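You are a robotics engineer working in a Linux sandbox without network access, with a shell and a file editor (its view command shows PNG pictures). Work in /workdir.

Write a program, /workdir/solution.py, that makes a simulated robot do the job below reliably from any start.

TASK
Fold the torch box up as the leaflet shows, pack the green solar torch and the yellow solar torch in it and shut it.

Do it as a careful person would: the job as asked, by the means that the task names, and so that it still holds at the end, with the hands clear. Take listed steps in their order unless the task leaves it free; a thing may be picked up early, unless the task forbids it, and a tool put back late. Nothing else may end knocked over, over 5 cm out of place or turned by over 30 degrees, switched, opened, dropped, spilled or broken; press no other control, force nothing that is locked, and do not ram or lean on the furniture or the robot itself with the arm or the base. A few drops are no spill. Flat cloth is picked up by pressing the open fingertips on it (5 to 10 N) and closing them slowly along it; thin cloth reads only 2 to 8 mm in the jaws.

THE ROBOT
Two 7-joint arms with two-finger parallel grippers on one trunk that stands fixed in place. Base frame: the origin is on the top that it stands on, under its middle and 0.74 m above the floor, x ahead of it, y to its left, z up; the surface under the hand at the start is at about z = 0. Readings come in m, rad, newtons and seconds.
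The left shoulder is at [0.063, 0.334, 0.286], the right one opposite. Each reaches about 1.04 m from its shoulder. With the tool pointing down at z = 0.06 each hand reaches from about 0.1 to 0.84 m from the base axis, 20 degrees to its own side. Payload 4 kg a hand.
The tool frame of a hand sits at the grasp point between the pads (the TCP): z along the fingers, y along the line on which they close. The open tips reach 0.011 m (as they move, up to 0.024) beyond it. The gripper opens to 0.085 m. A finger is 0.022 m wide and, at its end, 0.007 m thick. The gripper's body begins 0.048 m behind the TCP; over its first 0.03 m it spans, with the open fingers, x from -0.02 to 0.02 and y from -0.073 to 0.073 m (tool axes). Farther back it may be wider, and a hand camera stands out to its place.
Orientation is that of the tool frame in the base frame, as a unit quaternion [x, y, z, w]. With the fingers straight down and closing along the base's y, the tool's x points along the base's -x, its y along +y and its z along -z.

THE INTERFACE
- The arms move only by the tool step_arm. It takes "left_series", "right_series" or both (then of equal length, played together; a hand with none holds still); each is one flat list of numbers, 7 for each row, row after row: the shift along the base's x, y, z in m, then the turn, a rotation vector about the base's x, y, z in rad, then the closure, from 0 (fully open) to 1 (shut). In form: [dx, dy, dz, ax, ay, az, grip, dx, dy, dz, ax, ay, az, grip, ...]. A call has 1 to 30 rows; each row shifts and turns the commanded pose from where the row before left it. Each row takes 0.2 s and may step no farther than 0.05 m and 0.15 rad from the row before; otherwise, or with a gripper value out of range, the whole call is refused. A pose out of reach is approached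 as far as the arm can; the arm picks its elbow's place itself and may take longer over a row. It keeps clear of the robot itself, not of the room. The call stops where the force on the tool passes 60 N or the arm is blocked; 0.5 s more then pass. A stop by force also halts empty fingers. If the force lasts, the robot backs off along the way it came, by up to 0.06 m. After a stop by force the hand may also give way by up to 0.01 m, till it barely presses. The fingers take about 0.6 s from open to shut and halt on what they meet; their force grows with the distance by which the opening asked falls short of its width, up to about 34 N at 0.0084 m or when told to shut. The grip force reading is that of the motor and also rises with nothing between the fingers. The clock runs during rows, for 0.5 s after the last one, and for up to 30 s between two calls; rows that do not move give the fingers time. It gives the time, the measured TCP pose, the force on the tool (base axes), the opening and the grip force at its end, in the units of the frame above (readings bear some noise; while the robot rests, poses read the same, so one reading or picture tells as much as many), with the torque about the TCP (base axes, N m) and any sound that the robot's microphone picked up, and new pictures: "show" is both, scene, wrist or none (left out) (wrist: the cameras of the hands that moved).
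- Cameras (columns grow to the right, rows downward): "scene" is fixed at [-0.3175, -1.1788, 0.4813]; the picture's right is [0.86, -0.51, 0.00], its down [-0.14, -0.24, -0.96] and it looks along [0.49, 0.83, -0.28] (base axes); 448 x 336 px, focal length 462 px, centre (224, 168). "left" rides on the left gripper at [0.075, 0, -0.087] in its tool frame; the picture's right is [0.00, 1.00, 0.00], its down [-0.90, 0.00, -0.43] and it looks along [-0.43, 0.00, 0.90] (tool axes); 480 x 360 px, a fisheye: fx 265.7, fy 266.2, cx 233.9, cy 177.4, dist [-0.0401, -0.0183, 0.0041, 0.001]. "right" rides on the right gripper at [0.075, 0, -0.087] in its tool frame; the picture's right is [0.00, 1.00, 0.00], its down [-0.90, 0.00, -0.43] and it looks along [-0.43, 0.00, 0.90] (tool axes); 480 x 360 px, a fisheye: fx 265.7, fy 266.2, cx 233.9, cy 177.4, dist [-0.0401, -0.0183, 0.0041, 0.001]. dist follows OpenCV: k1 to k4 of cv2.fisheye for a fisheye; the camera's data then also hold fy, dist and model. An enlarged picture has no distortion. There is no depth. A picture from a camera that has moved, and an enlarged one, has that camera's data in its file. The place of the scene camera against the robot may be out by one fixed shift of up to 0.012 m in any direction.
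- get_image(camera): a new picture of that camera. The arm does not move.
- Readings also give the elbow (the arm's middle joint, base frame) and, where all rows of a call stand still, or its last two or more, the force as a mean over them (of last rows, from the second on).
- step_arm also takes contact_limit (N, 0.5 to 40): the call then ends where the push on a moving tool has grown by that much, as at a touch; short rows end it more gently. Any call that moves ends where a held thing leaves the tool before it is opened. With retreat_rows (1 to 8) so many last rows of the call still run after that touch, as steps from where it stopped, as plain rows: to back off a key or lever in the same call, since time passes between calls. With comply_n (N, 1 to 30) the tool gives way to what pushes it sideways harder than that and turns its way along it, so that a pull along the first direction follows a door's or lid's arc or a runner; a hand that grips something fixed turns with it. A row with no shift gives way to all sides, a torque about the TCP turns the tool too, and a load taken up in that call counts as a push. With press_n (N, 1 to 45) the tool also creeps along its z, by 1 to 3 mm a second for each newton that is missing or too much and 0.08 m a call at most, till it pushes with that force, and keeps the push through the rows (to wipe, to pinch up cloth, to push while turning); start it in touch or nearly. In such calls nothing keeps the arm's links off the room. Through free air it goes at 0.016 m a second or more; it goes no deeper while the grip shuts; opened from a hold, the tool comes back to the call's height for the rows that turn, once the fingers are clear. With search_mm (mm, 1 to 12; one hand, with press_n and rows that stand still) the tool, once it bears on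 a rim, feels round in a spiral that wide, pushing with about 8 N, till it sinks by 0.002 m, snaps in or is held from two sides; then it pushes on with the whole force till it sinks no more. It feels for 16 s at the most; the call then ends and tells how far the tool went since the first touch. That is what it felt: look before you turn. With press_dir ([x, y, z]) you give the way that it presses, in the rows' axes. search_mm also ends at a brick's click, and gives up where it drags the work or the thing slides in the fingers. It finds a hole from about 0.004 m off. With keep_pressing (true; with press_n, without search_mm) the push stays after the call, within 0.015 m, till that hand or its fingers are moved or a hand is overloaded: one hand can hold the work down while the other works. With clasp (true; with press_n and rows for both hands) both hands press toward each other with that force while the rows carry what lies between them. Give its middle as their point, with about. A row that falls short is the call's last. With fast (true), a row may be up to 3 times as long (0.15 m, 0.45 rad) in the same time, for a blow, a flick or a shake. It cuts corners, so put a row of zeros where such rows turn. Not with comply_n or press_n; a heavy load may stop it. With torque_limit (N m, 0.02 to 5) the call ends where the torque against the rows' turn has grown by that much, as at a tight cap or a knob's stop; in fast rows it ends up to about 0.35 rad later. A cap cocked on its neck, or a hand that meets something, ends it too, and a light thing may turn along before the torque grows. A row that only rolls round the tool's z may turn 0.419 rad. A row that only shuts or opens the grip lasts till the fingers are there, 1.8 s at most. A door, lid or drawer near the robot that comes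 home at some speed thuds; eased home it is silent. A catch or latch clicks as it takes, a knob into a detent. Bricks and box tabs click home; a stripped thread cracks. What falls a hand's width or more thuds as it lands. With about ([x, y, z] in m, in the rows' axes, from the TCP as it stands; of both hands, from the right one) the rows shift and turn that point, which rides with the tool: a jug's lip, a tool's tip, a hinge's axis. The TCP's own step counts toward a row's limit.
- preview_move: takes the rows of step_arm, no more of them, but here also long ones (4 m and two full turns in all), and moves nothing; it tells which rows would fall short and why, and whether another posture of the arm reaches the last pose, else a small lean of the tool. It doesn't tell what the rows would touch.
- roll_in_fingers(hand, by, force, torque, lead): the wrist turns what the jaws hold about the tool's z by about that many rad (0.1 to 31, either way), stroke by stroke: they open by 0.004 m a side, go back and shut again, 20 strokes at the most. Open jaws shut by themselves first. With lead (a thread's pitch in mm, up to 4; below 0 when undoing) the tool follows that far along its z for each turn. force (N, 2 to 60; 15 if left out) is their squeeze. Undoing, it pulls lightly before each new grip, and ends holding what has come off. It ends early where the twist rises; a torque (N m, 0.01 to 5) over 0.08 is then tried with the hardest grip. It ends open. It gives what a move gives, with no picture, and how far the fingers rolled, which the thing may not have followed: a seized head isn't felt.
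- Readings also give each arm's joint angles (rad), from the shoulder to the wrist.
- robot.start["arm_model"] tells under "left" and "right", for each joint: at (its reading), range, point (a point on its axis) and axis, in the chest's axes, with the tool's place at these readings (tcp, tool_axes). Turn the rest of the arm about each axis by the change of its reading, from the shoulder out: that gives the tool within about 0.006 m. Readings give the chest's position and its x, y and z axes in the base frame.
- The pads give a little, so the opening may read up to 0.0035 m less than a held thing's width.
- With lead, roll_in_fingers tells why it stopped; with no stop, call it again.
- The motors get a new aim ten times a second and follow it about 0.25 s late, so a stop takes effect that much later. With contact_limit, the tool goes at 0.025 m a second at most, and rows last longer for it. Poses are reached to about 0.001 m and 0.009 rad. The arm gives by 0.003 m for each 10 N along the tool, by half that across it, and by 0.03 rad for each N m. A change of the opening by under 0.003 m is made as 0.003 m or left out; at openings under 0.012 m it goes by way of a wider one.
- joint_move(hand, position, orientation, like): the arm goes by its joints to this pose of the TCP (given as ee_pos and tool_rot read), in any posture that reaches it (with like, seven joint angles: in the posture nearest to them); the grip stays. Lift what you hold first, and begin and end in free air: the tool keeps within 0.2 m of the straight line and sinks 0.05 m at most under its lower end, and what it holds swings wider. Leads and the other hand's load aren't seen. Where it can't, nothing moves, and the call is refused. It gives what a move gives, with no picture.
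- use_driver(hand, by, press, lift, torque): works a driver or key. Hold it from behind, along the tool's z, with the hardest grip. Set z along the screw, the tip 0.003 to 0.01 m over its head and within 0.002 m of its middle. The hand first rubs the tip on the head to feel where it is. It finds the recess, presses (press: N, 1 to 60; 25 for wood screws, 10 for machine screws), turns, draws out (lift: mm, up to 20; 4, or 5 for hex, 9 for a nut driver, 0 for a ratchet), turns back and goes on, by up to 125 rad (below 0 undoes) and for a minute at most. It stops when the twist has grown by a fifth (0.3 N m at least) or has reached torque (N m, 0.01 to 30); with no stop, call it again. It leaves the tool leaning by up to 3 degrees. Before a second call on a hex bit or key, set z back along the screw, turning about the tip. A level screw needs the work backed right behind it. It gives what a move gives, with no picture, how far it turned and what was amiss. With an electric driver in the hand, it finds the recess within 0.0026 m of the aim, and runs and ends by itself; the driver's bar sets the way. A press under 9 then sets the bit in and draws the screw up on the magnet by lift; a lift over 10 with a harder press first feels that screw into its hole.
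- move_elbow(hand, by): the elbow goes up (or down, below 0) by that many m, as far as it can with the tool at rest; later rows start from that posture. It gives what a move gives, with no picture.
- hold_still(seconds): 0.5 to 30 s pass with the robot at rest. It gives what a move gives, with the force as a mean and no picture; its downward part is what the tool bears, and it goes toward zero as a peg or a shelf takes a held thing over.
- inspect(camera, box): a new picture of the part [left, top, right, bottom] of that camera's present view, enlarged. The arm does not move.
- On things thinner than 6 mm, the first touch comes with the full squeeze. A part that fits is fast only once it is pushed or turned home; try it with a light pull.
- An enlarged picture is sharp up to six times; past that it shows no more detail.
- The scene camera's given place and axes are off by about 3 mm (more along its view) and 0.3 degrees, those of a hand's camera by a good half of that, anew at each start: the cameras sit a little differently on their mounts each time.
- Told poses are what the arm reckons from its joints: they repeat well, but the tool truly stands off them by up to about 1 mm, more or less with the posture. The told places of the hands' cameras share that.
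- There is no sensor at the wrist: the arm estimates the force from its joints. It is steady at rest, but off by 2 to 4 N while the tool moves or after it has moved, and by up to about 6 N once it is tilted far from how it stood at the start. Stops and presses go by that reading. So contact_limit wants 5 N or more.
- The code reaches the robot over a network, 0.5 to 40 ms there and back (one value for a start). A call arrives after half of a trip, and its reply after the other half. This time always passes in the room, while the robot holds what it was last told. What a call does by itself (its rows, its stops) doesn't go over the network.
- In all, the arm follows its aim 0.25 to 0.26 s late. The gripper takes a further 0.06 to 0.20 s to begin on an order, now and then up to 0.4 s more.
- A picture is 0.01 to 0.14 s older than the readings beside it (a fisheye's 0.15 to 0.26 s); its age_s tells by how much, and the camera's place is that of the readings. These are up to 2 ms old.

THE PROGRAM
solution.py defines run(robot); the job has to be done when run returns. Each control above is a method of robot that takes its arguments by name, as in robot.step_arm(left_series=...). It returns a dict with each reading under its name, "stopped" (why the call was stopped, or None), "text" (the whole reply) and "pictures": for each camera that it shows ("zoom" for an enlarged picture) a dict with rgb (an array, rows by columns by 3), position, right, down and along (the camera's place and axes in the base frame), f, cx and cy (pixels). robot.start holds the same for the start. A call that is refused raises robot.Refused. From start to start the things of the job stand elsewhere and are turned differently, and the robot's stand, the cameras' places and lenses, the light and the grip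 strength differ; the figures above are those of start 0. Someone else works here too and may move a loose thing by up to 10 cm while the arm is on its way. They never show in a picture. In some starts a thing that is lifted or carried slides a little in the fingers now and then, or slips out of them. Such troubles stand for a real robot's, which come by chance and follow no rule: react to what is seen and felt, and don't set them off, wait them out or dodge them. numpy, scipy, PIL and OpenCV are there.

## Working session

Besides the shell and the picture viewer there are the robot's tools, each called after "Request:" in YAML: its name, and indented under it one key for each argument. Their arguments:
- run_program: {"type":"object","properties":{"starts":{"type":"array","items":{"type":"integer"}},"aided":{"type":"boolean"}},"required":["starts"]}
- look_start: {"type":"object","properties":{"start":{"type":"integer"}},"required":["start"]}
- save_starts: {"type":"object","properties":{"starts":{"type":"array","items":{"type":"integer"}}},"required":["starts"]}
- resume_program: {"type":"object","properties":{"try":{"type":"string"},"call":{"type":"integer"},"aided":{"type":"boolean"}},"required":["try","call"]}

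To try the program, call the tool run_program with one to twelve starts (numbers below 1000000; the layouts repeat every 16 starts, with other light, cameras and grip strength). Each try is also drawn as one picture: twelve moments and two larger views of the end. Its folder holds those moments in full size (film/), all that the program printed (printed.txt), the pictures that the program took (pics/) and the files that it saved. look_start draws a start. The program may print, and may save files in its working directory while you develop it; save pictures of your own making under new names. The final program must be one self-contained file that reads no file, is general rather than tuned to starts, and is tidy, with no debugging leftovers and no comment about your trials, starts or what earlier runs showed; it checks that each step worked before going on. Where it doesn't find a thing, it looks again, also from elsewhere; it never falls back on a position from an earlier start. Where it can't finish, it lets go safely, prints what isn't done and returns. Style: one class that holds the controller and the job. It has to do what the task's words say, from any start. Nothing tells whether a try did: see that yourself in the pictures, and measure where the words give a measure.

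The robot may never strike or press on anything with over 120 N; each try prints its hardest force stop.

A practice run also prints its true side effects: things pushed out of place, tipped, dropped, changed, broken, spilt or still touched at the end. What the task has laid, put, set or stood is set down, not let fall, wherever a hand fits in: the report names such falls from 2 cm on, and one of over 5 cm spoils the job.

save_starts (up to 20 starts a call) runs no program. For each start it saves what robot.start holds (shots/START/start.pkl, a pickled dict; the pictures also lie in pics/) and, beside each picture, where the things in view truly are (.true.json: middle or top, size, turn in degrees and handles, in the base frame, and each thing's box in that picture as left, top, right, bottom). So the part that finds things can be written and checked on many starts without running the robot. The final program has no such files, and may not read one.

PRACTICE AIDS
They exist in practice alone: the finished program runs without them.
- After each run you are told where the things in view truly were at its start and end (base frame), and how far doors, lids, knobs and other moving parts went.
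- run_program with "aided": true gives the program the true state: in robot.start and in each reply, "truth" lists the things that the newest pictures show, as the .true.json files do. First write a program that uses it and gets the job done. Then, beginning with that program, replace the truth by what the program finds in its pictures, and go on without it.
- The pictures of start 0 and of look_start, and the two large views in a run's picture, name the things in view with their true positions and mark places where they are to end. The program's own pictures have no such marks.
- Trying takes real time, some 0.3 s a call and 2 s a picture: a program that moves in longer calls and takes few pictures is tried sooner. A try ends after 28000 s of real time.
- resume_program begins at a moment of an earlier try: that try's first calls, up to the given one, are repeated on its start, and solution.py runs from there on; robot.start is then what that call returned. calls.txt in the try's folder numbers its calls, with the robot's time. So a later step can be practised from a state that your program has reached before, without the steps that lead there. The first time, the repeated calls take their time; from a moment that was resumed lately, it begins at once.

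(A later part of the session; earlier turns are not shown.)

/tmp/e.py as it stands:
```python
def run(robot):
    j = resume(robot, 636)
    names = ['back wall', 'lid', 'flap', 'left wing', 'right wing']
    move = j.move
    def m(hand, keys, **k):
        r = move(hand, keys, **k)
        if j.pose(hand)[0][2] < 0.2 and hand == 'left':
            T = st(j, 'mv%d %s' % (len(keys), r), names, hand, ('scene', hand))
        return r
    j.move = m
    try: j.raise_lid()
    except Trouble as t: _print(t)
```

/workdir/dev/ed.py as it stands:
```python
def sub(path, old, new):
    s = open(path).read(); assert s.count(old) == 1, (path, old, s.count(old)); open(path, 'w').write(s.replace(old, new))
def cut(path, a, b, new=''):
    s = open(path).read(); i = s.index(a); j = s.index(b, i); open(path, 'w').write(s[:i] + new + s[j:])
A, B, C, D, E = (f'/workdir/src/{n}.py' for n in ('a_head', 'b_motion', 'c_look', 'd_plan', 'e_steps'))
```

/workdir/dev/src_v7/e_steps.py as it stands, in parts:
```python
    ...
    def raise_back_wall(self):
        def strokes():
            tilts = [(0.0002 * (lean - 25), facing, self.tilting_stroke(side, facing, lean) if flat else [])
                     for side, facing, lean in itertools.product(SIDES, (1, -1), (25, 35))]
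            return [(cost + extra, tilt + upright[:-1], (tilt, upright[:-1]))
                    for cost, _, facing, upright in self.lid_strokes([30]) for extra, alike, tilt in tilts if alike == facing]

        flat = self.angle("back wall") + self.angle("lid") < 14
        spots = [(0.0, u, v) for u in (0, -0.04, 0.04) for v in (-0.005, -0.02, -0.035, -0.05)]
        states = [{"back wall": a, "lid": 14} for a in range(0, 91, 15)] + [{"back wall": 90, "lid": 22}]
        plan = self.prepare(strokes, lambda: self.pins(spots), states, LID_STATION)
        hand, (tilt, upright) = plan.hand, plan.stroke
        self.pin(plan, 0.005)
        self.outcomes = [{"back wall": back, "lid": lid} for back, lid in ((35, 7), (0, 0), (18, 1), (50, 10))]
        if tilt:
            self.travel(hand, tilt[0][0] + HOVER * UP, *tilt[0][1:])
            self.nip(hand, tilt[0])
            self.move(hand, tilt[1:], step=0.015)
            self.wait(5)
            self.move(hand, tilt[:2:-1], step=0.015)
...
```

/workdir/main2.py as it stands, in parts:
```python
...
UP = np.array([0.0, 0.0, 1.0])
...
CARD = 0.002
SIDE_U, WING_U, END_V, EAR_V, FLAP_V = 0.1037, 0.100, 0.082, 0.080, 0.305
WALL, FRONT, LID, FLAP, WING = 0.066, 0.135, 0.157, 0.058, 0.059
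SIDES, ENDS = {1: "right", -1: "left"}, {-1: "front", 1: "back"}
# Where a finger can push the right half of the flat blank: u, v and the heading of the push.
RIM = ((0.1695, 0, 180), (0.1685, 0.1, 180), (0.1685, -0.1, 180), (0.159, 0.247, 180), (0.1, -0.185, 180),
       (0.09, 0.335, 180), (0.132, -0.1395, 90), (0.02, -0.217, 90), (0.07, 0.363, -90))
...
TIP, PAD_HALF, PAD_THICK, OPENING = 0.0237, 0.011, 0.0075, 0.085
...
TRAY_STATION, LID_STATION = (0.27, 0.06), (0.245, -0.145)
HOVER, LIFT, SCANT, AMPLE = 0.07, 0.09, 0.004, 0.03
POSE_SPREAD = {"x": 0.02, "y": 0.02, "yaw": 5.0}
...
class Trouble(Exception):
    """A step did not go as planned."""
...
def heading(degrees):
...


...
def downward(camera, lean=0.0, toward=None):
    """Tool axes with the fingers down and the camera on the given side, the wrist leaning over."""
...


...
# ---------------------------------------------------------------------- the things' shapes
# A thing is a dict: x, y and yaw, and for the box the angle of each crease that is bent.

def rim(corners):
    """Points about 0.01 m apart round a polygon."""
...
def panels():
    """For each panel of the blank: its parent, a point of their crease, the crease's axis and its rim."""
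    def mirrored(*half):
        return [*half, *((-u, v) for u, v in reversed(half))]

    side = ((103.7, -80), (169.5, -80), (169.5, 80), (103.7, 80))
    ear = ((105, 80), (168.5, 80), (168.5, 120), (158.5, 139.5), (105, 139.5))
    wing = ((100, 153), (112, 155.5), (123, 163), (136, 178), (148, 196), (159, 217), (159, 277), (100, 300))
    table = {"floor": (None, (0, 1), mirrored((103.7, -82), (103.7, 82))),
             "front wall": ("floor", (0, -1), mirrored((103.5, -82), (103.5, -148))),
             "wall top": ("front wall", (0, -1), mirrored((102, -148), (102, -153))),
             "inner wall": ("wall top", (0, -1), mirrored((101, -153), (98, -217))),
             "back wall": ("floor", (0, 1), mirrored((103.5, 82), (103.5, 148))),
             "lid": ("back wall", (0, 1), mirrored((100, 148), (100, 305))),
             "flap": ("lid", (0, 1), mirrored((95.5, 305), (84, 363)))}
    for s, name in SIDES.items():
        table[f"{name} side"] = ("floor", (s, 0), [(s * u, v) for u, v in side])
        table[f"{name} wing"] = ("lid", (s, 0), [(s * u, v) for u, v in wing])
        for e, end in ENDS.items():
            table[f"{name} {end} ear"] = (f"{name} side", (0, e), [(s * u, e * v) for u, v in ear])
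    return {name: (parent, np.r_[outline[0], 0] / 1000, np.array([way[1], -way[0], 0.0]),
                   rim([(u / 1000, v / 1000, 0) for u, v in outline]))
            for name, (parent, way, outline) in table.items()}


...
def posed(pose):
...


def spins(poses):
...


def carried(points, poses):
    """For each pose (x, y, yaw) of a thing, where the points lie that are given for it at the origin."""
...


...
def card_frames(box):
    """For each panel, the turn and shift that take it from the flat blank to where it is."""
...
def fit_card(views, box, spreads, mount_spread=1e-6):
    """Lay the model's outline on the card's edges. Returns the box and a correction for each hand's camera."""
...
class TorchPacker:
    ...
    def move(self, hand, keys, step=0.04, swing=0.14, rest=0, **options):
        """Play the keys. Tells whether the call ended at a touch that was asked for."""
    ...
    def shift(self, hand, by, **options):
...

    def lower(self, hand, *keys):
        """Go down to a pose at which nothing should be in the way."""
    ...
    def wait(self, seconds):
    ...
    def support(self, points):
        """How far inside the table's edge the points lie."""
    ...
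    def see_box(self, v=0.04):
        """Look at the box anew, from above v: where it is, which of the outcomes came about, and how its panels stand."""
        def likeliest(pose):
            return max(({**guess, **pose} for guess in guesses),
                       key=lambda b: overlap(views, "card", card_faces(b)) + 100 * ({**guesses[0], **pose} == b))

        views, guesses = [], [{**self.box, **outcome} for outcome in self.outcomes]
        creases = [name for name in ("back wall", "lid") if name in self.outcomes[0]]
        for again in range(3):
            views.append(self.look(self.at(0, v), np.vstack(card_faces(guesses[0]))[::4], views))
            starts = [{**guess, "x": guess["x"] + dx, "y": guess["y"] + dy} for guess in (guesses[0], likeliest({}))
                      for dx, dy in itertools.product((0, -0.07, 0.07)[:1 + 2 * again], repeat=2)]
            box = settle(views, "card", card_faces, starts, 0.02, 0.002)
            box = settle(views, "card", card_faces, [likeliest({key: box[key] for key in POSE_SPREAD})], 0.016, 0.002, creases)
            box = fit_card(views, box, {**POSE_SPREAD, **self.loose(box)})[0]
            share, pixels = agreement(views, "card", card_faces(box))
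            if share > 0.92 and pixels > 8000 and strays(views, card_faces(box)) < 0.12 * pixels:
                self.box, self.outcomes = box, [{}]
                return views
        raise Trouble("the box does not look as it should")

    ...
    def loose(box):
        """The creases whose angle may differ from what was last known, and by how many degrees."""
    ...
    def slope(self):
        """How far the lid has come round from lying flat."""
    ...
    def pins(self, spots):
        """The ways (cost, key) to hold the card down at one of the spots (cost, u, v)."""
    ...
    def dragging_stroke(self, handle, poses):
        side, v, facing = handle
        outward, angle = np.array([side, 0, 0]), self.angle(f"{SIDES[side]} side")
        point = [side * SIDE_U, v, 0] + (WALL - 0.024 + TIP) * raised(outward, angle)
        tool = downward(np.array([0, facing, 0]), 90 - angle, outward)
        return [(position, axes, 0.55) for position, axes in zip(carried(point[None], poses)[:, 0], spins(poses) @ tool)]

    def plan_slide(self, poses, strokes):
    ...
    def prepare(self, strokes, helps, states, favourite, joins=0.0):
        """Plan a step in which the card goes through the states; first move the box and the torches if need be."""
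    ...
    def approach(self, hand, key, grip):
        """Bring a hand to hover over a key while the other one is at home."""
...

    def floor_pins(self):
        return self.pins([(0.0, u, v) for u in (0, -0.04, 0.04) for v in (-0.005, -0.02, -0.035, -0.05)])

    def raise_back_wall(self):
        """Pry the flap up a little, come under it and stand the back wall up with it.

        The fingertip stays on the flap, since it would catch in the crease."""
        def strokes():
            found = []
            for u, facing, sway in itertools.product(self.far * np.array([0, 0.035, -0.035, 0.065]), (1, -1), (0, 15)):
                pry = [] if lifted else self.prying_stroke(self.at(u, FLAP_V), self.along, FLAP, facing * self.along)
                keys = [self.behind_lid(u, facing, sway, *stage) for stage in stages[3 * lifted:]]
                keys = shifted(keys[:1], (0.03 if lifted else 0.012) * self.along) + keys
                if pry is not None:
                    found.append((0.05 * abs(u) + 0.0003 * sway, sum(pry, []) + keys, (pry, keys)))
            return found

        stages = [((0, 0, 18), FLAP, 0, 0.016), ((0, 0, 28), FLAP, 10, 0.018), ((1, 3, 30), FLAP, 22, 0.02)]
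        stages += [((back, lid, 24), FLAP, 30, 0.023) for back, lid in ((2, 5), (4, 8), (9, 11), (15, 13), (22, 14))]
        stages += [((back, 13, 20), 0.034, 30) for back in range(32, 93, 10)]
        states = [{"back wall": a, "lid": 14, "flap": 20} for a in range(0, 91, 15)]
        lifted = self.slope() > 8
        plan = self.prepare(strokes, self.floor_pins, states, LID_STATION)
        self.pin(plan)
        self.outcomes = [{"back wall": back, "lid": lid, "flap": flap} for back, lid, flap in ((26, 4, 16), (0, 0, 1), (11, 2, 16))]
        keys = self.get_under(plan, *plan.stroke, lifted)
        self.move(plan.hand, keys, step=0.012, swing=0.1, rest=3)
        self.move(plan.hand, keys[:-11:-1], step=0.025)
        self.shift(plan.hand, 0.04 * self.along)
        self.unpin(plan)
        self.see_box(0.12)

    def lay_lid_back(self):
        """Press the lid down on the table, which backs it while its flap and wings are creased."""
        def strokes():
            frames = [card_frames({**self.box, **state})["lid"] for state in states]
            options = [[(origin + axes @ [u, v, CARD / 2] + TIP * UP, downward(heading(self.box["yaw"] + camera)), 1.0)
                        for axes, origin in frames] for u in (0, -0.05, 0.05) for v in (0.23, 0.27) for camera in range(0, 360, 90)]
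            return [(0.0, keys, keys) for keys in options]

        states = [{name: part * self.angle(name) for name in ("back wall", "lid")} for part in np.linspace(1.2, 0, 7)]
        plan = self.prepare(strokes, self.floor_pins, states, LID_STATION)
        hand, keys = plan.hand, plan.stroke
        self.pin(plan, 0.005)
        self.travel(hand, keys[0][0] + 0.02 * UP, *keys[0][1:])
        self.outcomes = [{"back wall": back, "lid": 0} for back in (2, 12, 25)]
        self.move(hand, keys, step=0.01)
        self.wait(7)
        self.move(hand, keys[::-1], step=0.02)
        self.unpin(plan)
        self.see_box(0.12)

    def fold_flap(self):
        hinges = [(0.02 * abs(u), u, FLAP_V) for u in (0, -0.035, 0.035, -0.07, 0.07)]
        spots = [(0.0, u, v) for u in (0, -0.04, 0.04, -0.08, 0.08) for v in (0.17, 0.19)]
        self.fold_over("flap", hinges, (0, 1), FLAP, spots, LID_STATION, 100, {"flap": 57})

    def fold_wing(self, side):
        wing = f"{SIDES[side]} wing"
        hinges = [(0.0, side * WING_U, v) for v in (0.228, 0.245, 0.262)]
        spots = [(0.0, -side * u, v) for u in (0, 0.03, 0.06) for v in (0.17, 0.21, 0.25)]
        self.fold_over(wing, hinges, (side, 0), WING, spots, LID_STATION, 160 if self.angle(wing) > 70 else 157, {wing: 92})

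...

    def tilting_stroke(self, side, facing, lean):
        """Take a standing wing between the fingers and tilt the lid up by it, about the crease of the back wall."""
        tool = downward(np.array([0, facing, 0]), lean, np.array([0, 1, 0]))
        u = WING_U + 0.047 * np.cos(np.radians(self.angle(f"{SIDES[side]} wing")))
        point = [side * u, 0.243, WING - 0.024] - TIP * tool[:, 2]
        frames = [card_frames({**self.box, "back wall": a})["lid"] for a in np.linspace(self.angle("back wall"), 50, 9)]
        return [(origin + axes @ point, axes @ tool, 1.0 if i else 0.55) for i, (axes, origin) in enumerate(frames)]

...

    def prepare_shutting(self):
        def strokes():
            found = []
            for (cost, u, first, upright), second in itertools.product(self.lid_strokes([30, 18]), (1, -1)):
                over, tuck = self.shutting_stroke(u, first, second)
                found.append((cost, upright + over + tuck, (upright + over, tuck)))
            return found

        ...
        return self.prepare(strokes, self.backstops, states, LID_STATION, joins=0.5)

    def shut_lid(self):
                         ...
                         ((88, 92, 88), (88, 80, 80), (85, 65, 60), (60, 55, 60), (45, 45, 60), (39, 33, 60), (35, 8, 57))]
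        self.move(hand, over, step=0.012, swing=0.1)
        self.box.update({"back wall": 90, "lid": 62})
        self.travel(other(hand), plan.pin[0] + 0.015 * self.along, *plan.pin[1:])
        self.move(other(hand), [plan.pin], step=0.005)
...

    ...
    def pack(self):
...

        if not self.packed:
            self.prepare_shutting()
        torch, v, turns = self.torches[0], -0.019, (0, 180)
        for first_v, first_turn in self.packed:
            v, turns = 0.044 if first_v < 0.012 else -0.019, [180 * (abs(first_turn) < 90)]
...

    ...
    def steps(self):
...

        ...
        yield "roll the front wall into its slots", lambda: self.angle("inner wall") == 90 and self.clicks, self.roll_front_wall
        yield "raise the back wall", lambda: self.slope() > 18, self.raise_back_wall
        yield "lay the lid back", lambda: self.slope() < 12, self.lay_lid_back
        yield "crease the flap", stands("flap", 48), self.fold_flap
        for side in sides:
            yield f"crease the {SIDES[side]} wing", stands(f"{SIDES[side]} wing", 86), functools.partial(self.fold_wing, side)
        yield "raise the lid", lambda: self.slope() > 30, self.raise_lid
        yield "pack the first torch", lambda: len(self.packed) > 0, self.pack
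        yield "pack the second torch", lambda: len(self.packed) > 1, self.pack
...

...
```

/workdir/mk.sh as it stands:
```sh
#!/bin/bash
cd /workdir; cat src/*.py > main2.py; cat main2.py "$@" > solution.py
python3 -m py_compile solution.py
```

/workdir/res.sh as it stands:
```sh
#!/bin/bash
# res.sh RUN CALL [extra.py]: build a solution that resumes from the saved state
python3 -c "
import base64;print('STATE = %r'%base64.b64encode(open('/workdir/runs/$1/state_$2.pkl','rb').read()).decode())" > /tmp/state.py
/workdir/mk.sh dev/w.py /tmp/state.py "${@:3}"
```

```bash
cd /workdir; cat > /tmp/p.py <<'E'
from ed import *
# geometry: the floor and the back wall both hinge on the table
sub(A,'''    table = {"floor": (None, (0, 1), mirrored((103.7, -82), (103.7, 82))),''','''    table = {"floor": (None, (0, -1), mirrored((103.7, 82), (103.7, -82))),''')
sub(A,'''"back wall": ("floor", (0, 1),''','''"back wall": (None, (0, 1),''')
sub(A,'''# A thing is a dict: x, y and yaw, and for the box the angle of each crease that is bent.
''','''# A thing is a dict: x, y and yaw, and for the box the angle of each crease that is bent.
# The angles of its floor and back wall are to the table: the empty box can rest on either.
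''')
sub(C,'''        creases = [name for name in ("back wall", "lid") if name in self.outcomes[0]]
''','''        if (self.angle("floor") or self.angle("back wall")) and not self.packed:
            guesses += [{**guess, **{a: guess.get(b, 0) for a, b in ROCKERS.items()}} for guess in guesses]
        creases = [name for name in (*ROCKERS, "lid") if self.outcomes[0].get(name)]
''')
sub(C,'''            box = fit_card(views, box, {**POSE_SPREAD, **self.loose(box)})[0]
''','''            box[min(ROCKERS, key=lambda name: box.get(name, 0))] = 0
            box = fit_card(views, box, {**POSE_SPREAD, **self.loose(box)})[0]
''')
sub(A,'''SIDES, ENDS = {1: "right", -1: "left"}, {-1: "front", 1: "back"}
''','''SIDES, ENDS = {1: "right", -1: "left"}, {-1: "front", 1: "back"}
ROCKERS = {"floor": "back wall", "back wall": "floor"}
''')
sub(D,'''        return [(position, axes, 0.55) for position, axes in zip(carried(point[None], poses)[:, 0], spins(poses) @ tool)]
''','''        tipped, origin = card_frames({**self.box, **posed(np.zeros(3))})["floor"]
        positions = carried((origin + tipped @ (point - CARD / 2 * UP))[None], poses)[:, 0]
        return [(position, axes, 0.55) for position, axes in zip(positions, spins(poses) @ tipped @ tool)]
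''')
cut(E,'    def floor_pins(','    def raise_back_wall(')
sub(E,'''        lifted = self.slope() > 8
        plan = self.prepare(strokes, self.floor_pins, states, LID_STATION)
''','''        spots = [(0.0, u, v) for u in (0, -0.04, 0.04) for v in (-0.005, -0.02, -0.035, -0.05)]
        lifted = self.slope() > 8
        plan = self.prepare(strokes, lambda: self.pins(spots), states, LID_STATION)
''')
sub(E,'''((26, 4, 16), (0, 0, 1), (11, 2, 16))''','''((30, 4, 16), (0, 0, 1), (12, 2, 16))''')
sub(E,'''step=0.012, swing=0.1, rest=3)
        self.move(plan.hand, keys[:-11:-1]''','''step=0.012, swing=0.1)
        self.wait(7)
        self.move(plan.hand, keys[:-10:-1]''')
cut(E,'    def lay_lid_back(','    def fold_flap(','''    def rest_on(self, panel):
        """Rock the empty box about its back crease till the floor, or the back wall with the lid, lies on the table."""
        def strokes():
            frames = [card_frames({**self.box, **state})[pressed] for state in states]
            options = [[(origin + axes @ [u, v, z] + TIP * UP, downward(heading(self.box["yaw"] + camera)), 1.0) for axes, origin in frames]
                       for u in (0, -0.04, 0.04) for camera in (0, 180, 270)]
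            return [(0.0, keys, keys) for keys in options if self.support(keys[-1][0]) > 0.02]

        angle = self.angle(panel)
        if angle > 8:
            pressed, v, z = ("floor", 0.002 - END_V, WALL) if panel == "floor" else ("lid", 0.2, 0.0)
            states = [{panel: a, ROCKERS[panel]: max(angle - a, 0)} for a in np.linspace(angle + 8, 3, 7)]
            plan = self.prepare(strokes, None, states, LID_STATION)
            self.approach(plan.hand, plan.stroke[0], 1.0)
            self.outcomes = [{panel: 0, ROCKERS[panel]: angle + (4 if panel == "floor" else -4)}]
            self.lower(plan.hand, *plan.stroke)
            self.shift(plan.hand, HOVER * UP, step=0.02)
            self.see_box(0.1)
            if self.angle(panel) > 8:
                raise Trouble(f"the box does not rest on its {panel}")

''')
sub(E,'''    def fold_flap(self):
''','''    def fold_flap(self):
        self.rest_on("back wall")
''')
sub(E,'''    def fold_wing(self, side):
''','''    def fold_wing(self, side):
        self.rest_on("back wall")
''')
cut(E,'    def tilting_stroke(','    def prepare_shutting(')
sub(E,'''        if not self.packed:
            self.prepare_shutting()
''','''        if not self.packed:
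            self.rest_on("floor")
            self.prepare_shutting()
''')
sub(E,'''        yield "raise the back wall", lambda: self.slope() > 18, self.raise_back_wall
        yield "lay the lid back", lambda: self.slope() < 12, self.lay_lid_back
''','''        yield "raise the back wall", lambda: self.slope() + self.angle("floor") > 24, self.raise_back_wall
''')
sub(E,'''        yield "raise the lid", lambda: self.slope() > 30, self.raise_lid
''','')
E
PYTHONPATH=dev python3 /tmp/p.py; echo 'FROM = "raise the back wall"' > /tmp/e.py; ./res.sh 093_start190 386 /tmp/e.py
```

```text
(no output)
```

Request:
resume_program:
  try: "runs/093_start190"
  call: 386
  aided: true

```text
start 190: the program ran to its end; ended at 1567 s after 333 calls; force stops 0; side effects: none; picture: runs/101_start190/film.png
truly, at the start (base frame, m): torch box middle [0.096, -0.156, 0.001], turned 0.0 degrees; green solar torch middle [0.235, 0.358, 0.024], turned -76.0 degrees; torch box inside top [0.096, -0.155, 0.002], turned 0.0 degrees; yellow solar torch middle [0.267, -0.432, 0.024], turned -123.0 degrees; box leaflet middle [0.475, -0.033, 0.133], turned -98.0 degrees; torch box right back ear middle [0.233, -0.048, 0.001], turned to 0.0 degrees (shut 90.0, open 0.0); torch box right front ear middle [0.232, -0.266, 0.001], turned to -0.0 degrees (shut 90.0, open 0.0)
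truly, at the end (base frame, m): torch box middle [0.231, -0.149, 0.001], turned 0.0 degrees; green solar torch middle [0.229, -0.168, 0.026], turned -91.0 degrees; torch box inside top [0.231, -0.148, 0.002], turned 0.0 degrees; yellow solar torch middle [0.234, -0.106, 0.026], turned 90.0 degrees; mirror cone middle [0.313, 0.7, 0.009], turned -90.0 degrees; solar lid middle [0.183, 0.7, 0.005], turned -90.0 degrees; lantern globe middle [0.313, 0.82, 0.03], turned -90.0 degrees; lantern foot middle [0.263, 0.96, 0.02], turned -90.0 degrees; torch box wall top middle [0.23, -0.229, 0.067], turned to 86.6 degrees (shut 90.0, open 0.0); torch box front wall middle [0.23, -0.231, 0.034], turned to 89.6 degrees (shut 90.0, open 0.0); torch box inner wall middle [0.23, -0.226, 0.035], turned to 92.7 degrees (shut 90.0, open 0.0); torch box lid flap middle [0.23, -0.224, 0.037], turned to 89.3 degrees (shut 90.0, open 0.0)
truly, parts that move: torch box right back ear turns from 90 (shut) to 0 (open) degrees: 0 at the start, 0 to 90 on the way, 89.6 at the end; torch box right front ear turns from 90 (shut) to 0 (open) degrees: -0 at the start, -0 to 89.7 on the way, 89.6 at the end; torch box wall top turns from 90 (shut) to 0 (open) degrees: 86.7 at the start, 86.6 to 86.7 on the way, 86.6 at the end; torch box right side turns from 90 (shut) to 0 (open) degrees: 89.1 at the start, 89 to 89.3 on the way, 89.3 at the end; torch box inner wall turns from 90 (shut) to 0 (open) degrees: 92.7 at the start, 92.7 to 92.7 on the way, 92.7 at the end; torch box left back ear turns from 90 (shut) to 0 (open) degrees: 84.2 at the start, 84.2 to 90 on the way, 89.6 at the end; torch box left side turns from 90 (shut) to 0 (open) degrees: 89.1 at the start, 89 to 89.3 on the way,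 89.3 at the end; torch box back wall turns from 90 (shut) to 0 (open) degrees: 0.1 at the start, -0.7 to 90.4 on the way, 89.7 at the end
The box is folded, packed and shut.
```

```bash
cd /workdir; cat runs/101_start190/log.txt | cut -c1-200
```

```text
  #407 see1 (0.185,-0.055,-12.2) err(-0.0,0.3,-0.2) tilt 0 wt=90/87 iw=90/93 rs=89/89 rbe=85/86 ls=89/89 lbe=86/84 ag 0.976 st 0.000 F4
   [433] pry 2.4/-1.9 2.7 4.2 4.2
  #450 see1 (0.184,-0.054,-12.2) err(-1.0,0.7,-0.2) tilt 0 bw=30/31 flap=13/17 rbe=85/88 lbe=86/88 ag 0.987 st 0.006 F18
386-450 raise the back wall: l18 tries 1 t=1000
  #471 see1 (0.185,-0.055,-12.2) err(-2.0,-9.2,-0.2) tilt 26 floor=27/None fw=90/90 bw=0/27 lfe=86/90 ag 0.976 st 0.000 F4
  #500 see1 (0.184,-0.053,-12.3) err(-3.0,-7.4,-0.3) tilt 27 flap=57/58 ag 0.983 st 0.000 F13
450-500 crease the flap: l30 tries 1 t=1104
  #521 see1 (0.229,-0.145,11.8) err(1.9,-8.6,-0.2) tilt 27 floor=25/None ag 0.982 st 0.009 F2
   [554] pry 1.7/-1.9 2.0 2.7 4.2 3.8
  #570 see1 (0.230,-0.144,12.0) err(2.5,-8.5,0.0) tilt 27 floor=27/None rw=93/93 ag 0.983 st 0.022 F20
500-570 crease the right wing: l30 tries 1 t=1236
  #584 see1 (0.230,-0.145,-0.1) err(0.4,-7.9,-0.1) tilt 27 ag 0.982 st 0.000 F3
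   [606] pry 1.6/-2.0 2.4 3.6 4.7
  #619 see1 (0.231,-0.146,-0.2) err(0.6,-8.8,-0.2) tilt 27 lw=93/93 ag 0.984 st 0.025 F24
570-619 crease the left wing: r27 tries 1 t=1340
  #630 see1 (0.231,-0.146,-0.1) err(0.9,-0.4,-0.1) tilt 0 floor=0/None bw=27/29 ag 0.985 st 0.000 F3
  #640 grasp left w=42.5 [0.511 0.411 0.029] local err [1.4 0.2 0. ]
  #657 see1 (0.231,-0.149,0.1) err(0.6,-1.0,0.1) tilt 0 ag 0.964 st 0.000 F3
619-657 pack the first torch: r26 tries 1 t=1423
  #671 grasp right w=42.2 [ 0.311 -0.45   0.029] local err [ 0.5 -0.5  0. ]
  #686 see1 (0.230,-0.148,0.1) err(0.0,0.2,0.1) tilt 0 flap=55/None ag 0.961 st 0.000 F3
657-686 pack the second torch:  tries 1 t=1470
  #714 see1 (0.231,-0.149,-0.6) err(-0.5,-0.2,-0.6) tilt 0 bw=89/90 lid=92/91 flap=88/89 rbe=85/90 lbe=86/90 ag 0.984 st 0.000 F3
686-714 shut the lid: r28 tries 1 t=1554
!! The box is folded, packed and shut.
```

```bash
cd /workdir
cat > /tmp/p.py <<'E'
from ed import *
sub(C,'''        if (self.angle("floor") or self.angle("back wall")) and not self.packed:
            guesses += [{**guess, **{a: guess.get(b, 0) for a, b in ROCKERS.items()}} for guess in guesses]
''','''        guesses += [{**guess, **{a: guess.get(b, 0) for a, b in ROCKERS.items()}}
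                    for guess in guesses if any(map(guess.get, ROCKERS)) and not self.packed]
''')
E
PYTHONPATH=dev python3 /tmp/p.py; ./mk.sh dev/w.py; export OMP_NUM_THREADS=1 OPENBLAS_NUM_THREADS=1; (python3 dev/sim.py 8 0 1 2 3 4 5 > /tmp/s1.txt 2>&1 &  python3 dev/sim.py 7 6 9 10 11 12 13 14 15 > /tmp/s2.txt 2>&1; wait); cat /tmp/s1.txt /tmp/s2.txt
```

```text
8 PARKl(0.08,0.62)30/0:30 PUSHr(0.026,0.215,-179) PUSHl(0.074,0.232,179) R10 PARKl(-0.12,0.56)-30/12:7 DRAGr(0.074,-0.168,-133) DRAGl(0.165,-0.060,48) L30 [26s] DRAGl(0.105,-0.060,-120) DRAGl(0.165,0.060,132) L25 [18s] DRAGl(0.145,-0.165,-24) DRAGl(0.165,-0.060,48) R25 [20s] DRAGr(0.165,0.150,48) R22 [19s] R22 LOW2 L19 DRAGr(0.140,-0.085,-24) L15 [16s] DRAGl(0.170,-0.115,0) L30 DRAGl(0.155,-0.145,-12) L30 DRAGl(0.140,-0.145,-12) R20 L28 L27 DRAGl(0.125,-0.145,-48) L27 PACKl(0.11,-0.16)0/0:30 [19s] PACKl(0.16,-0.12)0/0:30 L27 | sim 1247 s cpu 162 s
0 R29 PARKl(0.54,0.26)15/0:30 DRAGl(0.240,0.060,0) R22 L30 DRAGr(0.255,0.030,0) R30 R19 L30 DRAGr(0.255,0.060,0) R20 DRAGl(0.215,-0.265,0) L18 [16s] DRAGl(0.260,-0.265,12) L30 L30 DRAGl(0.230,-0.295,12) L28 [18s] DRAGl(0.245,-0.145,0) R25 L30 R22 PACKl(0.24,-0.16)0/0:30 PACKr(0.24,-0.10)15/0:18 R22 | sim 832 s cpu 77 s
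1 PARKr(0.28,-0.66)0/0:30 R30 DRAGl(0.270,-0.060,-180) L27 R30 L13 L30 R24 L23 R27 DRAGl(0.245,0.145,-180) L30 R30 R30 L25 L30 L22 PACKr(0.24,0.16)0/0:30 PACKr(0.24,0.10)0/0:30 L22 | sim 713 s cpu 27 s
2 PARKr(0.16,-0.64)-15/0:30 R30 [17s] PARKr(0.18,-0.74)0/0:30 DRAGl(0.270,-0.060,-180) L27 R30 L13 L30 R24 L23 R27 DRAGl(0.245,0.145,-180) L30 R30 R30 L25 L30 L22 PACKr(0.24,0.16)0/0:30 PACKr(0.24,0.10)0/0:30 L22 | sim 749 s cpu 42 s
3 PARKr(0.32,-0.46)30/0:30 R30 PARKl(0.50,0.42)30/0:30 DRAGl(0.255,0.060,0) R24 L30 DRAGl(0.255,0.030,0) R30 R29 L30 DRAGl(0.270,0.060,0) R23 L27 DRAGl(0.245,-0.145,0) L30 L30 L23 R25 L30 R22 PACKl(0.24,-0.16)0/0:30 PACKr(0.24,-0.10)0/0:30 R22 | sim 797 s cpu 46 s
4 L14 PARKl(0.22,0.66)0/0:30 DRAGr(0.270,-0.060,-180) L27 [18s] R30 L13 L30 R24 L23 R27 DRAGl(0.245,0.145,-180) L30 R30 R30 L25 L30 L22 PACKl(0.24,0.16)15/0:30 PACKl(0.24,0.10)-15/0:30 L22 | sim 681 s cpu 36 s
5 PARKr(0.16,-0.64)15/0:30 R30 L19 DRAGl(0.270,-0.060,-180) R30 L13 L30 R24 PARKr(0.24,-0.54)0/0:30 L23 R27 DRAGl(0.245,0.145,-180) L30 R30 R30 L25 L30 L22 PACKr(0.24,0.16)0/0:30 PACKr(0.24,0.10)0/0:30 L22 | sim 717 s cpu 41 s
7 L26 DRAGl(0.255,-0.060,-180) L21 R30 DRAGl(0.270,-0.030,-180) L30 L30 R30 L19 R28 L30 R30 R30 DRAGl(0.245,0.145,-180) L25 L30 L22 PACKr(0.24,0.16)0/0:30 PACKr(0.24,0.10)0/0:30 L22 | sim 750 s cpu 27 s
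6 PARKr(0.14,-0.66)0/-12:14 R30 DRAGl(0.270,-0.060,-180) L27 R30 L13 L30 R24 L23 R27 DRAGl(0.245,0.145,-180) L30 R30 R30 L25 L30 L22 PACKr(0.24,0.16)0/0:30 PACKr(0.24,0.10)0/0:30 L22 | sim 710 s cpu 34 s
9 PARKr(0.26,-0.64)0/0:30 R30 L26 R30 DRAGl(0.285,-0.060,-180) L21 L30 R30 L23 R28 L30 R30 R30 DRAGl(0.245,0.145,-180) L25 L30 L22 PACKr(0.24,0.16)0/0:30 PACKr(0.24,0.10)0/0:30 L22 | sim 674 s cpu 34 s
10 PARKr(0.16,-0.66)0/0:27 R30 L19 PARKr(0.32,-0.64)0/0:30 DRAGl(0.270,-0.060,-180) R30 L13 L30 R24 L23 R27 DRAGl(0.245,0.145,-180) L30 R30 DRAGl(0.230,0.145,-180) R30 L25 R30 L25 PACKr(0.23,0.16)0/0:30 PACKr(0.23,0.10)0/0:30 L25 | sim 746 s cpu 47 s
11 R30 L21 DRAGl(0.270,-0.060,-180) R30 L13 L30 R24 L23 R27 PARKr(0.26,-0.66)0/0:30 DRAGl(0.245,0.145,-180) L30 R30 DRAGl(0.230,0.145,-180) R30 L25 R30 L25 PACKr(0.23,0.16)0/0:30 PACKr(0.23,0.10)0/0:30 L25 | sim 736 s cpu 34 s
12 L30 L20 R29 DRAGl(0.285,-0.060,-180) L21 L30 R30 PARKr(0.24,-0.70)0/0:30 L23 R28 L30 R30 R30 DRAGl(0.245,0.145,-180) L25 L30 L22 PACKr(0.24,0.16)0/0:30 PACKr(0.24,0.10)0/0:30 L22 | sim 675 s cpu 25 s
13 PARKr(0.20,-0.68)-15/0:30 R30 L29 PARKr(0.36,-0.68)0/0:30 DRAGl(0.270,-0.060,-180) R30 L13 L30 R24 L23 R27 DRAGl(0.245,0.145,-180) L30 R30 DRAGl(0.230,0.145,-180) R30 L25 R30 L26 PACKr(0.23,0.16)0/0:30 PACKr(0.23,0.10)0/0:30 L26 | sim 740 s cpu 38 s
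14 PARKr(0.32,-0.44)15/0:30 L28 PARKl(0.50,0.42)30/0:30 DRAGl(0.225,0.060,0) R23 L30 DRAGl(0.210,0.030,0) R21 R30 DRAGl(0.240,0.030,0) L23 DRAGl(0.255,0.090,0) R22 DRAGl(0.185,-0.055,-12) L16 L30 L30 DRAGl(0.230,-0.115,12) L30 DRAGl(0.230,-0.145,0) R25 L30 R25 PACKl(0.23,-0.16)0/0:30 PACKr(0.23,-0.10)0/0:30 R25 | sim 838 s cpu 67 s
15 R30 PARKr(0.28,-0.60)0/0:30 DRAGl(0.270,-0.060,-180) L27 R30 L13 L30 R24 L23 R27 DRAGl(0.245,0.145,-180) L30 R30 DRAGl(0.230,0.145,-180) R30 L25 R30 L25 PACKr(0.23,0.16)15/0:12 PACKr(0.23,0.10)0/0:30 L25 | sim 701 s cpu 31 s
```

Request:
run_program:
  starts: [208,216,211,209,215,218]

```text
start 208: the program ran to its end; ended at 1713 s after 754 calls; force stops 0; side effects: none; picture: runs/102_start208/film.png
truly, at the start (base frame, m): torch box middle [0.174, -0.157, 0.001], turned 10.0 degrees; green solar torch middle [0.265, 0.233, 0.024], turned -113.0 degrees; torch box inside top [0.174, -0.156, 0.002], turned 10.0 degrees; yellow solar torch middle [0.262, -0.457, 0.024], turned -72.0 degrees; box leaflet middle [0.492, -0.079, 0.133], turned -86.0 degrees; torch box right side middle [0.309, -0.132, 0.001], turned to -0.0 degrees (shut 90.0, open 0.0); torch box right back ear middle [0.288, -0.025, 0.001], turned to 0.0 degrees (shut 90.0, open 0.0); torch box right front ear middle [0.328, -0.24, 0.001], turned to -0.0 degrees (shut 90.0, open 0.0); torch box inner wall middle [0.208, -0.34, 0.001], turned to -0.0 degrees (shut 90.0, open 0.0); torch box right lid wing middle [0.256, 0.093, 0.001], turned to 0.0 degrees (shut 90.0, open 0.0)
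truly, at the end (base frame, m): torch box middle [0.245, -0.151, 0.001], turned -1.0 degrees; green solar torch middle [0.243, -0.171, 0.026], turned -90.0 degrees; torch box inside top [0.245, -0.15, 0.002], turned -1.0 degrees; yellow solar torch middle [0.247, -0.108, 0.026], turned 88.0 degrees; mirror cone middle [0.313, 0.6, 0.009], turned -90.0 degrees; lantern globe middle [0.313, 0.72, 0.03], turned -90.0 degrees; solar lid middle [0.184, 0.604, 0.005], turned -85.0 degrees; lantern foot middle [0.263, 0.86, 0.02], turned -90.0 degrees; torch box wall top middle [0.243, -0.231, 0.067], turned to 86.7 degrees (shut 90.0, open 0.0); torch box front wall middle [0.243, -0.233, 0.034], turned to 89.6 degrees (shut 90.0, open 0.0); torch box inner wall middle [0.244, -0.228, 0.035], turned to 92.7 degrees (shut 90.0, open 0.0); torch box lid flap middle [0.244, -0.225, 0.037], turned to 88.9 degrees (shut 90.0, open 0.0)
truly, parts that move: torch box right side turns from 90 (shut) to 0 (open) degrees: -0 at the start, -0 to 157.4 on the way, 89.3 at the end; torch box right back ear turns from 90 (shut) to 0 (open) degrees: 0 at the start, -57 to 149.3 on the way, 89.6 at the end; torch box right front ear turns from 90 (shut) to 0 (open) degrees: -0 at the start, -57.1 to 149.9 on the way, 89.6 at the end; torch box inner wall turns from 90 (shut) to 0 (open) degrees: -0 at the start, -0.2 to 107.4 on the way, 92.7 at the end; torch box right lid wing turns from 90 (shut) to 0 (open) degrees: 0 at the start, 0 to 155.9 on the way, 91.4 at the end; torch box back wall turns from 90 (shut) to 0 (open) degrees: -0 at the start, -0.8 to 90.4 on the way, 89.2 at the end; torch box wall top turns from 90 (shut) to 0 (open) degrees: -0 at the start, -0 to 100.6 on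 the way, 86.7 at the end; torch box front wall turns from 90 (shut) to 0 (open) degrees: -0 at the start, -0 to 90.4 on the way, 89.6 at the end
The box is folded, packed and shut.

start 216: the program ran to its end; ended at 2353 s after 1058 calls; force stops 0; side effects: twin box on the floor; picture: runs/102_start216/film.png
truly, at the start (base frame, m): torch box middle [0.0, 0.175, 0.001], turned 172.0 degrees; green solar torch middle [0.046, -0.219, 0.024], turned 100.0 degrees; torch box inside top [0.0, 0.174, 0.002], turned 172.0 degrees; yellow solar torch middle [0.043, 0.488, 0.024], turned 50.0 degrees; torch box left back ear middle [0.12, 0.048, 0.001], turned to 0.0 degrees (shut 90.0, open 0.0); torch box left side middle [0.135, 0.156, 0.001], turned to 0.0 degrees (shut 90.0, open 0.0); torch box left lid wing middle [0.092, -0.071, 0.001], turned to 0.0 degrees (shut 90.0, open 0.0)
truly, at the end (base frame, m): torch box middle [0.214, -0.133, -0.739], turned -73.0 degrees; green solar torch middle [0.16, 0.596, 0.024], turned -180.0 degrees; torch box inside top [0.215, -0.132, -0.738], turned -73.0 degrees; yellow solar torch middle [0.043, 0.488, 0.024], turned 50.0 degrees; solar lid middle [-0.033, -0.65, 0.005], turned 90.0 degrees
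truly, parts that move: torch box left back ear turns from 90 (shut) to 0 (open) degrees: 0 at the start, -56.8 to 152.5 on the way, 90.2 at the end; torch box left side turns from 90 (shut) to 0 (open) degrees: 0 at the start, 0 to 157.4 on the way, 89.1 at the end; torch box left lid wing turns from 90 (shut) to 0 (open) degrees: 0 at the start, 0 to 157.3 on the way, 86.2 at the end; torch box left front ear turns from 90 (shut) to 0 (open) degrees: -0 at the start, -56.9 to 152.7 on the way, 89.6 at the end; torch box inner wall turns from 90 (shut) to 0 (open) degrees: -0 at the start, -0 to 107.6 on the way, 92.6 at the end; torch box wall top turns from 90 (shut) to 0 (open) degrees: -0 at the start, -0.2 to 101.6 on the way, 86.8 at the end; torch box front wall turns from 90 (shut) to 0 (open) degrees: -0 at the start, -0.5 to 90.4 on the way, 89.6 at the end; torch box back wall turns from 90 (shut) to 0 (open) degrees: -0 at the start, -3.5 to 90.4 on the way, 38.5 at the end
While trying to raise the left side: there is no place to lay a torch aside.
While trying to raise the left side: the left hand was short of its aim.
While trying to pack the first torch: something is in the way of the left hand.
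While trying to pack the first torch: the box is not where it was.
While trying to pack the first torch: the box does not look as it should.
While trying to pack the first torch: the box does not look as it should.
While trying to pack the first torch: the box does not look as it should.
While trying to pack the first torch: the box does not look as it should.
Not done: the robot could not pack the first torch, and the steps after that are left.

start 211: the program ran to its end; ended at 1703 s after 768 calls; force stops 0; side effects: none; picture: runs/102_start211/film.png
truly, at the start (base frame, m): torch box middle [0.167, -0.128, 0.001], turned 4.0 degrees; green solar torch middle [0.233, 0.312, 0.024], turned -80.0 degrees; torch box inside top [0.167, -0.127, 0.002], turned 4.0 degrees; yellow solar torch middle [0.245, -0.356, 0.024], turned -75.0 degrees; box leaflet middle [0.493, -0.158, 0.133], turned -97.0 degrees; torch box right back ear middle [0.295, -0.009, 0.001], turned to 0.0 degrees (shut 90.0, open 0.0); torch box right side middle [0.304, -0.117, 0.001], turned to -0.0 degrees (shut 90.0, open 0.0); torch box right lid wing middle [0.275, 0.112, 0.001], turned to 0.0 degrees (shut 90.0, open 0.0)
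truly, at the end (base frame, m): torch box middle [0.214, -0.115, 0.001], turned -12.0 degrees; green solar torch middle [0.501, 0.42, 0.024], turned 44.0 degrees; torch box inside top [0.214, -0.114, 0.002], turned -12.0 degrees; yellow solar torch middle [0.32, -0.459, 0.024], turned -90.0 degrees; mirror cone middle [0.313, 0.7, 0.009], turned -90.0 degrees; solar lid middle [0.183, 0.7, 0.005], turned -90.0 degrees; lantern globe middle [0.313, 0.82, 0.03], turned -90.0 degrees; lantern foot middle [0.263, 0.96, 0.02], turned -90.0 degrees; torch box lid flap middle [0.282, 0.203, 0.055], turned to 16.3 degrees (shut 90.0, open 0.0)
truly, parts that move: torch box right back ear turns from 90 (shut) to 0 (open) degrees: 0 at the start, -57.2 to 149 on the way, 85.4 at the end; torch box right side turns from 90 (shut) to 0 (open) degrees: -0 at the start, -0 to 157.5 on the way, 89.9 at the end; torch box right lid wing turns from 90 (shut) to 0 (open) degrees: 0 at the start, 0 to 0.2 on the way, 0.1 at the end; torch box back wall turns from 90 (shut) to 0 (open) degrees: -0 at the start, -0.6 to 23.3 on the way, 0.4 at the end; torch box right front ear turns from 90 (shut) to 0 (open) degrees: -0 at the start, -57.3 to 150.2 on the way, 89.6 at the end; torch box lid turns from 90 (shut) to 0 (open) degrees: 0 at the start, -0.1 to 56.4 on the way, 14 at the end; torch box inner wall turns from 90 (shut) to 0 (open) degrees: -0 at the start, -1.3 to 107.1 on the way, 93.1 at the end; torch box wall top turns from 90 (shut) to 0 (open) degrees: -0 at the start, -1.3 to 101.4 on the way, 86.2 at the end
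Not done: the robot could not raise the back wall, and the steps after that are left.

start 209: the program ran to its end; ended at 1293 s after 601 calls; force stops 0; side effects: none; picture: runs/102_start209/film.png
truly, at the start (base frame, m): torch box middle [0.193, -0.121, 0.001], turned -166.0 degrees; green solar torch middle [0.118, -0.633, 0.024], turned 122.0 degrees; torch box inside top [0.194, -0.122, 0.002], turned -166.0 degrees; yellow solar torch middle [0.211, 0.136, 0.024], turned 68.0 degrees; torch box left front ear middle [0.298, 0.019, 0.001], turned to -0.0 degrees (shut 90.0, open 0.0); torch box left side middle [0.326, -0.087, 0.001], turned to 0.0 degrees (shut 90.0, open 0.0); solar lid middle [0.117, -0.95, 0.005], turned 90.0 degrees; mirror cone middle [-0.013, -0.95, 0.009], turned 90.0 degrees; torch box left back ear middle [0.352, -0.193, 0.001], turned to 0.0 degrees (shut 90.0, open 0.0); torch box front wall middle [0.164, -0.009, 0.001], turned to -0.0 degrees (shut 90.0, open 0.0); torch box wall top middle [0.156, 0.025, 0.001], turned to -0.0 degrees (shut 90.0, open 0.0); torch box inner wall middle [0.147, 0.059, 0.001], turned to -0.0 degrees (shut 90.0, open 0.0); lantern globe middle [-0.013, -1.07, 0.03], turned 90.0 degrees; torch box back wall middle [0.222, -0.233, 0.001], turned to -0.0 degrees (shut 90.0, open 0.0); torch box left lid wing middle [0.373, -0.313, 0.001], turned to 0.0 degrees (shut 90.0, open 0.0); torch box right front ear middle [0.034, -0.049, 0.001], turned to -0.0 degrees (shut 90.0, open 0.0)
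truly, at the end (base frame, m): torch box middle [0.275, -0.061, 0.001], turned -175.0 degrees; green solar torch middle [0.118, -0.633, 0.024], turned 122.0 degrees; torch box inside top [0.275, -0.062, 0.002], turned -175.0 degrees; yellow solar torch middle [0.24, -0.66, 0.024], turned -45.0 degrees; torch box lid flap middle [0.305, -0.383, 0.059], turned to 15.6 degrees (shut 90.0, open 0.0); torch box lid middle [0.296, -0.283, 0.023], turned to 15.2 degrees (shut 90.0, open 0.0); torch box right lid wing middle [0.171, -0.299, 0.024], turned to 0.2 degrees (shut 90.0, open 0.0); torch box left lid wing middle [0.422, -0.276, 0.024], turned to -0.0 degrees (shut 90.0, open 0.0); solar lid middle [0.117, -0.95, 0.005], turned 90.0 degrees
truly, parts that move: torch box left front ear turns from 90 (shut) to 0 (open) degrees: -0 at the start, -55.6 to 148.9 on the way, 89.6 at the end; torch box left side turns from 90 (shut) to 0 (open) degrees: 0 at the start, 0 to 157 on the way, 89.9 at the end; torch box left back ear turns from 90 (shut) to 0 (open) degrees: 0 at the start, -55.5 to 148.9 on the way, 85.9 at the end; torch box front wall turns from 90 (shut) to 0 (open) degrees: -0 at the start, -0 to 90.4 on the way, 89.6 at the end; torch box wall top turns from 90 (shut) to 0 (open) degrees: -0 at the start, -0 to 100.8 on the way, 86.8 at the end; torch box inner wall turns from 90 (shut) to 0 (open) degrees: -0 at the start, -1.6 to 106.8 on the way, 92.6 at the end; torch box back wall turns from 90 (shut) to 0 (open) degrees: -0 at the start, -0.4 to 25.7 on the way, 0.6 at the end; torch box left lid wing turns from 90 (shut) to 0 (open) degrees: 0 at the start, 0 to 0 on the way, -0 at the end
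Not done: the robot could not raise the back wall, and the steps after that are left.

start 215: the program ran to its end; ended at 1761 s after 837 calls; force stops 0; side effects: none; picture: runs/102_start215/film.png
truly, at the start (base frame, m): torch box middle [0.097, -0.155, 0.001], turned -177.0 degrees; green solar torch middle [0.186, -0.618, 0.024], turned 62.0 degrees; torch box inside top [0.097, -0.156, 0.002], turned -177.0 degrees; yellow solar torch middle [0.03, 0.169, 0.024], turned 95.0 degrees; torch box left front ear middle [0.228, -0.039, 0.001], turned to -0.0 degrees (shut 90.0, open 0.0); torch box left side middle [0.234, -0.148, 0.001], turned to 0.0 degrees (shut 90.0, open 0.0); torch box left back ear middle [0.238, -0.257, 0.001], turned to 0.0 degrees (shut 90.0, open 0.0); torch box lid flap middle [0.112, -0.488, 0.001], turned to -0.0 degrees (shut 90.0, open 0.0); torch box front wall middle [0.092, -0.039, 0.001], turned to -0.0 degrees (shut 90.0, open 0.0); torch box wall top middle [0.091, -0.004, 0.001], turned to -0.0 degrees (shut 90.0, open 0.0); torch box inner wall middle [0.089, 0.031, 0.001], turned to -0.0 degrees (shut 90.0, open 0.0); solar lid middle [0.067, -0.95, 0.005], turned 90.0 degrees; mirror cone middle [-0.063, -0.95, 0.009], turned 90.0 degrees
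truly, at the end (base frame, m): torch box wall top middle [0.245, 0.238, 0.067], turned to 86.7 degrees (shut 90.0, open 0.0); torch box front wall middle [0.245, 0.24, 0.034], turned to 89.6 degrees (shut 90.0, open 0.0); torch box inner wall middle [0.245, 0.235, 0.035], turned to 92.7 degrees (shut 90.0, open 0.0)
truly, parts that move: torch box left front ear turns from 90 (shut) to 0 (open) degrees: -0 at the start, -54.2 to 152.7 on the way, 89.6 at the end; torch box left side turns from 90 (shut) to 0 (open) degrees: 0 at the start, 0 to 156.7 on the way, 89.6 at the end; torch box left back ear turns from 90 (shut) to 0 (open) degrees: 0 at the start, -54.2 to 152.1 on the way, 90 at the end; torch box lid flap turns from 90 (shut) to 0 (open) degrees: -0 at the start, -0 to 99.9 on the way, 89 at the end; torch box front wall turns from 90 (shut) to 0 (open) degrees: -0 at the start, -0.8 to 90.4 on the way, 89.6 at the end; torch box wall top turns from 90 (shut) to 0 (open) degrees: -0 at the start, -1.1 to 101 on the way, 86.7 at the end; torch box inner wall turns from 90 (shut) to 0 (open) degrees: -0 at the start, -1.1 to 106.6 on the way, 92.7 at the end; torch box left lid wing turns from 90 (shut) to 0 (open) degrees: 0 at the start, 0 to 156.9 on the way, 92.3 at the end
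While trying to raise the back wall: the box does not look as it should.
While trying to crease the flap: the box does not rest on its back wall.
The box is folded, packed and shut.

start 218: the program ran to its end; ended at 1501 s after 678 calls; force stops 0; side effects: none; picture: runs/102_start218/film.png
truly, at the start (base frame, m): torch box middle [0.202, -0.167, 0.001], turned 164.0 degrees; green solar torch middle [0.169, -0.559, 0.024], turned 66.0 degrees; torch box inside top [0.202, -0.168, 0.002], turned 164.0 degrees; yellow solar torch middle [0.2, 0.168, 0.024], turned 64.0 degrees; torch box left front ear middle [0.363, -0.099, 0.001], turned to -0.0 degrees (shut 90.0, open 0.0); torch box inner wall middle [0.253, 0.011, 0.001], turned to -0.0 degrees (shut 90.0, open 0.0); torch box wall top middle [0.243, -0.022, 0.001], turned to -0.0 degrees (shut 90.0, open 0.0); torch box front wall middle [0.233, -0.056, 0.001], turned to -0.0 degrees (shut 90.0, open 0.0); torch box left side middle [0.334, -0.204, 0.001], turned to 0.0 degrees (shut 90.0, open 0.0); solar lid middle [0.167, -0.95, 0.005], turned 90.0 degrees; mirror cone middle [0.037, -0.95, 0.009], turned 90.0 degrees; torch box right front ear middle [0.101, -0.025, 0.001], turned to -0.0 degrees (shut 90.0, open 0.0); torch box left back ear middle [0.303, -0.309, 0.001], turned to 0.0 degrees (shut 90.0, open 0.0); torch box right side middle [0.071, -0.13, 0.001], turned to -0.0 degrees (shut 90.0, open 0.0); torch box back wall middle [0.171, -0.278, 0.001], turned to -0.0 degrees (shut 90.0, open 0.0); torch box lid flap middle [0.111, -0.488, 0.001], turned to -0.0 degrees (shut 90.0, open 0.0)
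truly, at the end (base frame, m): torch box middle [0.272, -0.062, 0.001], turned -179.0 degrees; green solar torch middle [0.16, -0.662, 0.024], turned -90.0 degrees; torch box inside top [0.272, -0.063, 0.002], turned -179.0 degrees; yellow solar torch middle [0.319, -0.679, 0.024], turned 0.0 degrees; torch box lid flap middle [0.278, -0.387, 0.056], turned to 17.1 degrees (shut 90.0, open 0.0); torch box lid middle [0.276, -0.286, 0.021], turned to 14.7 degrees (shut 90.0, open 0.0); torch box left lid wing middle [0.402, -0.288, 0.022], turned to 0.2 degrees (shut 90.0, open 0.0); torch box right lid wing middle [0.151, -0.293, 0.022], turned to -1.2 degrees (shut 90.0, open 0.0); solar lid middle [0.167, -0.95, 0.005], turned 90.0 degrees
truly, parts that move: torch box left front ear turns from 90 (shut) to 0 (open) degrees: -0 at the start, -56.8 to 149.3 on the way, 89.6 at the end; torch box inner wall turns from 90 (shut) to 0 (open) degrees: -0 at the start, -1.6 to 108 on the way, 93.5 at the end; torch box wall top turns from 90 (shut) to 0 (open) degrees: -0 at the start, -0.1 to 100.8 on the way, 85.9 at the end; torch box front wall turns from 90 (shut) to 0 (open) degrees: -0 at the start, -0 to 90.4 on the way, 89.6 at the end; torch box left side turns from 90 (shut) to 0 (open) degrees: 0 at the start, 0 to 157.3 on the way, 89.1 at the end; torch box right front ear turns from 90 (shut) to 0 (open) degrees: -0 at the start, -56.9 to 150.8 on the way, 89.6 at the end; torch box left back ear turns from 90 (shut) to 0 (open) degrees: 0 at the start, -56.8 to 147 on the way, 82.7 at the end; torch box right side turns from 90 (shut) to 0 (open) degrees: -0 at the start, -0 to 157.4 on the way, 89.1 at the end
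Not done: the robot could not raise the back wall, and the steps after that are left.
```

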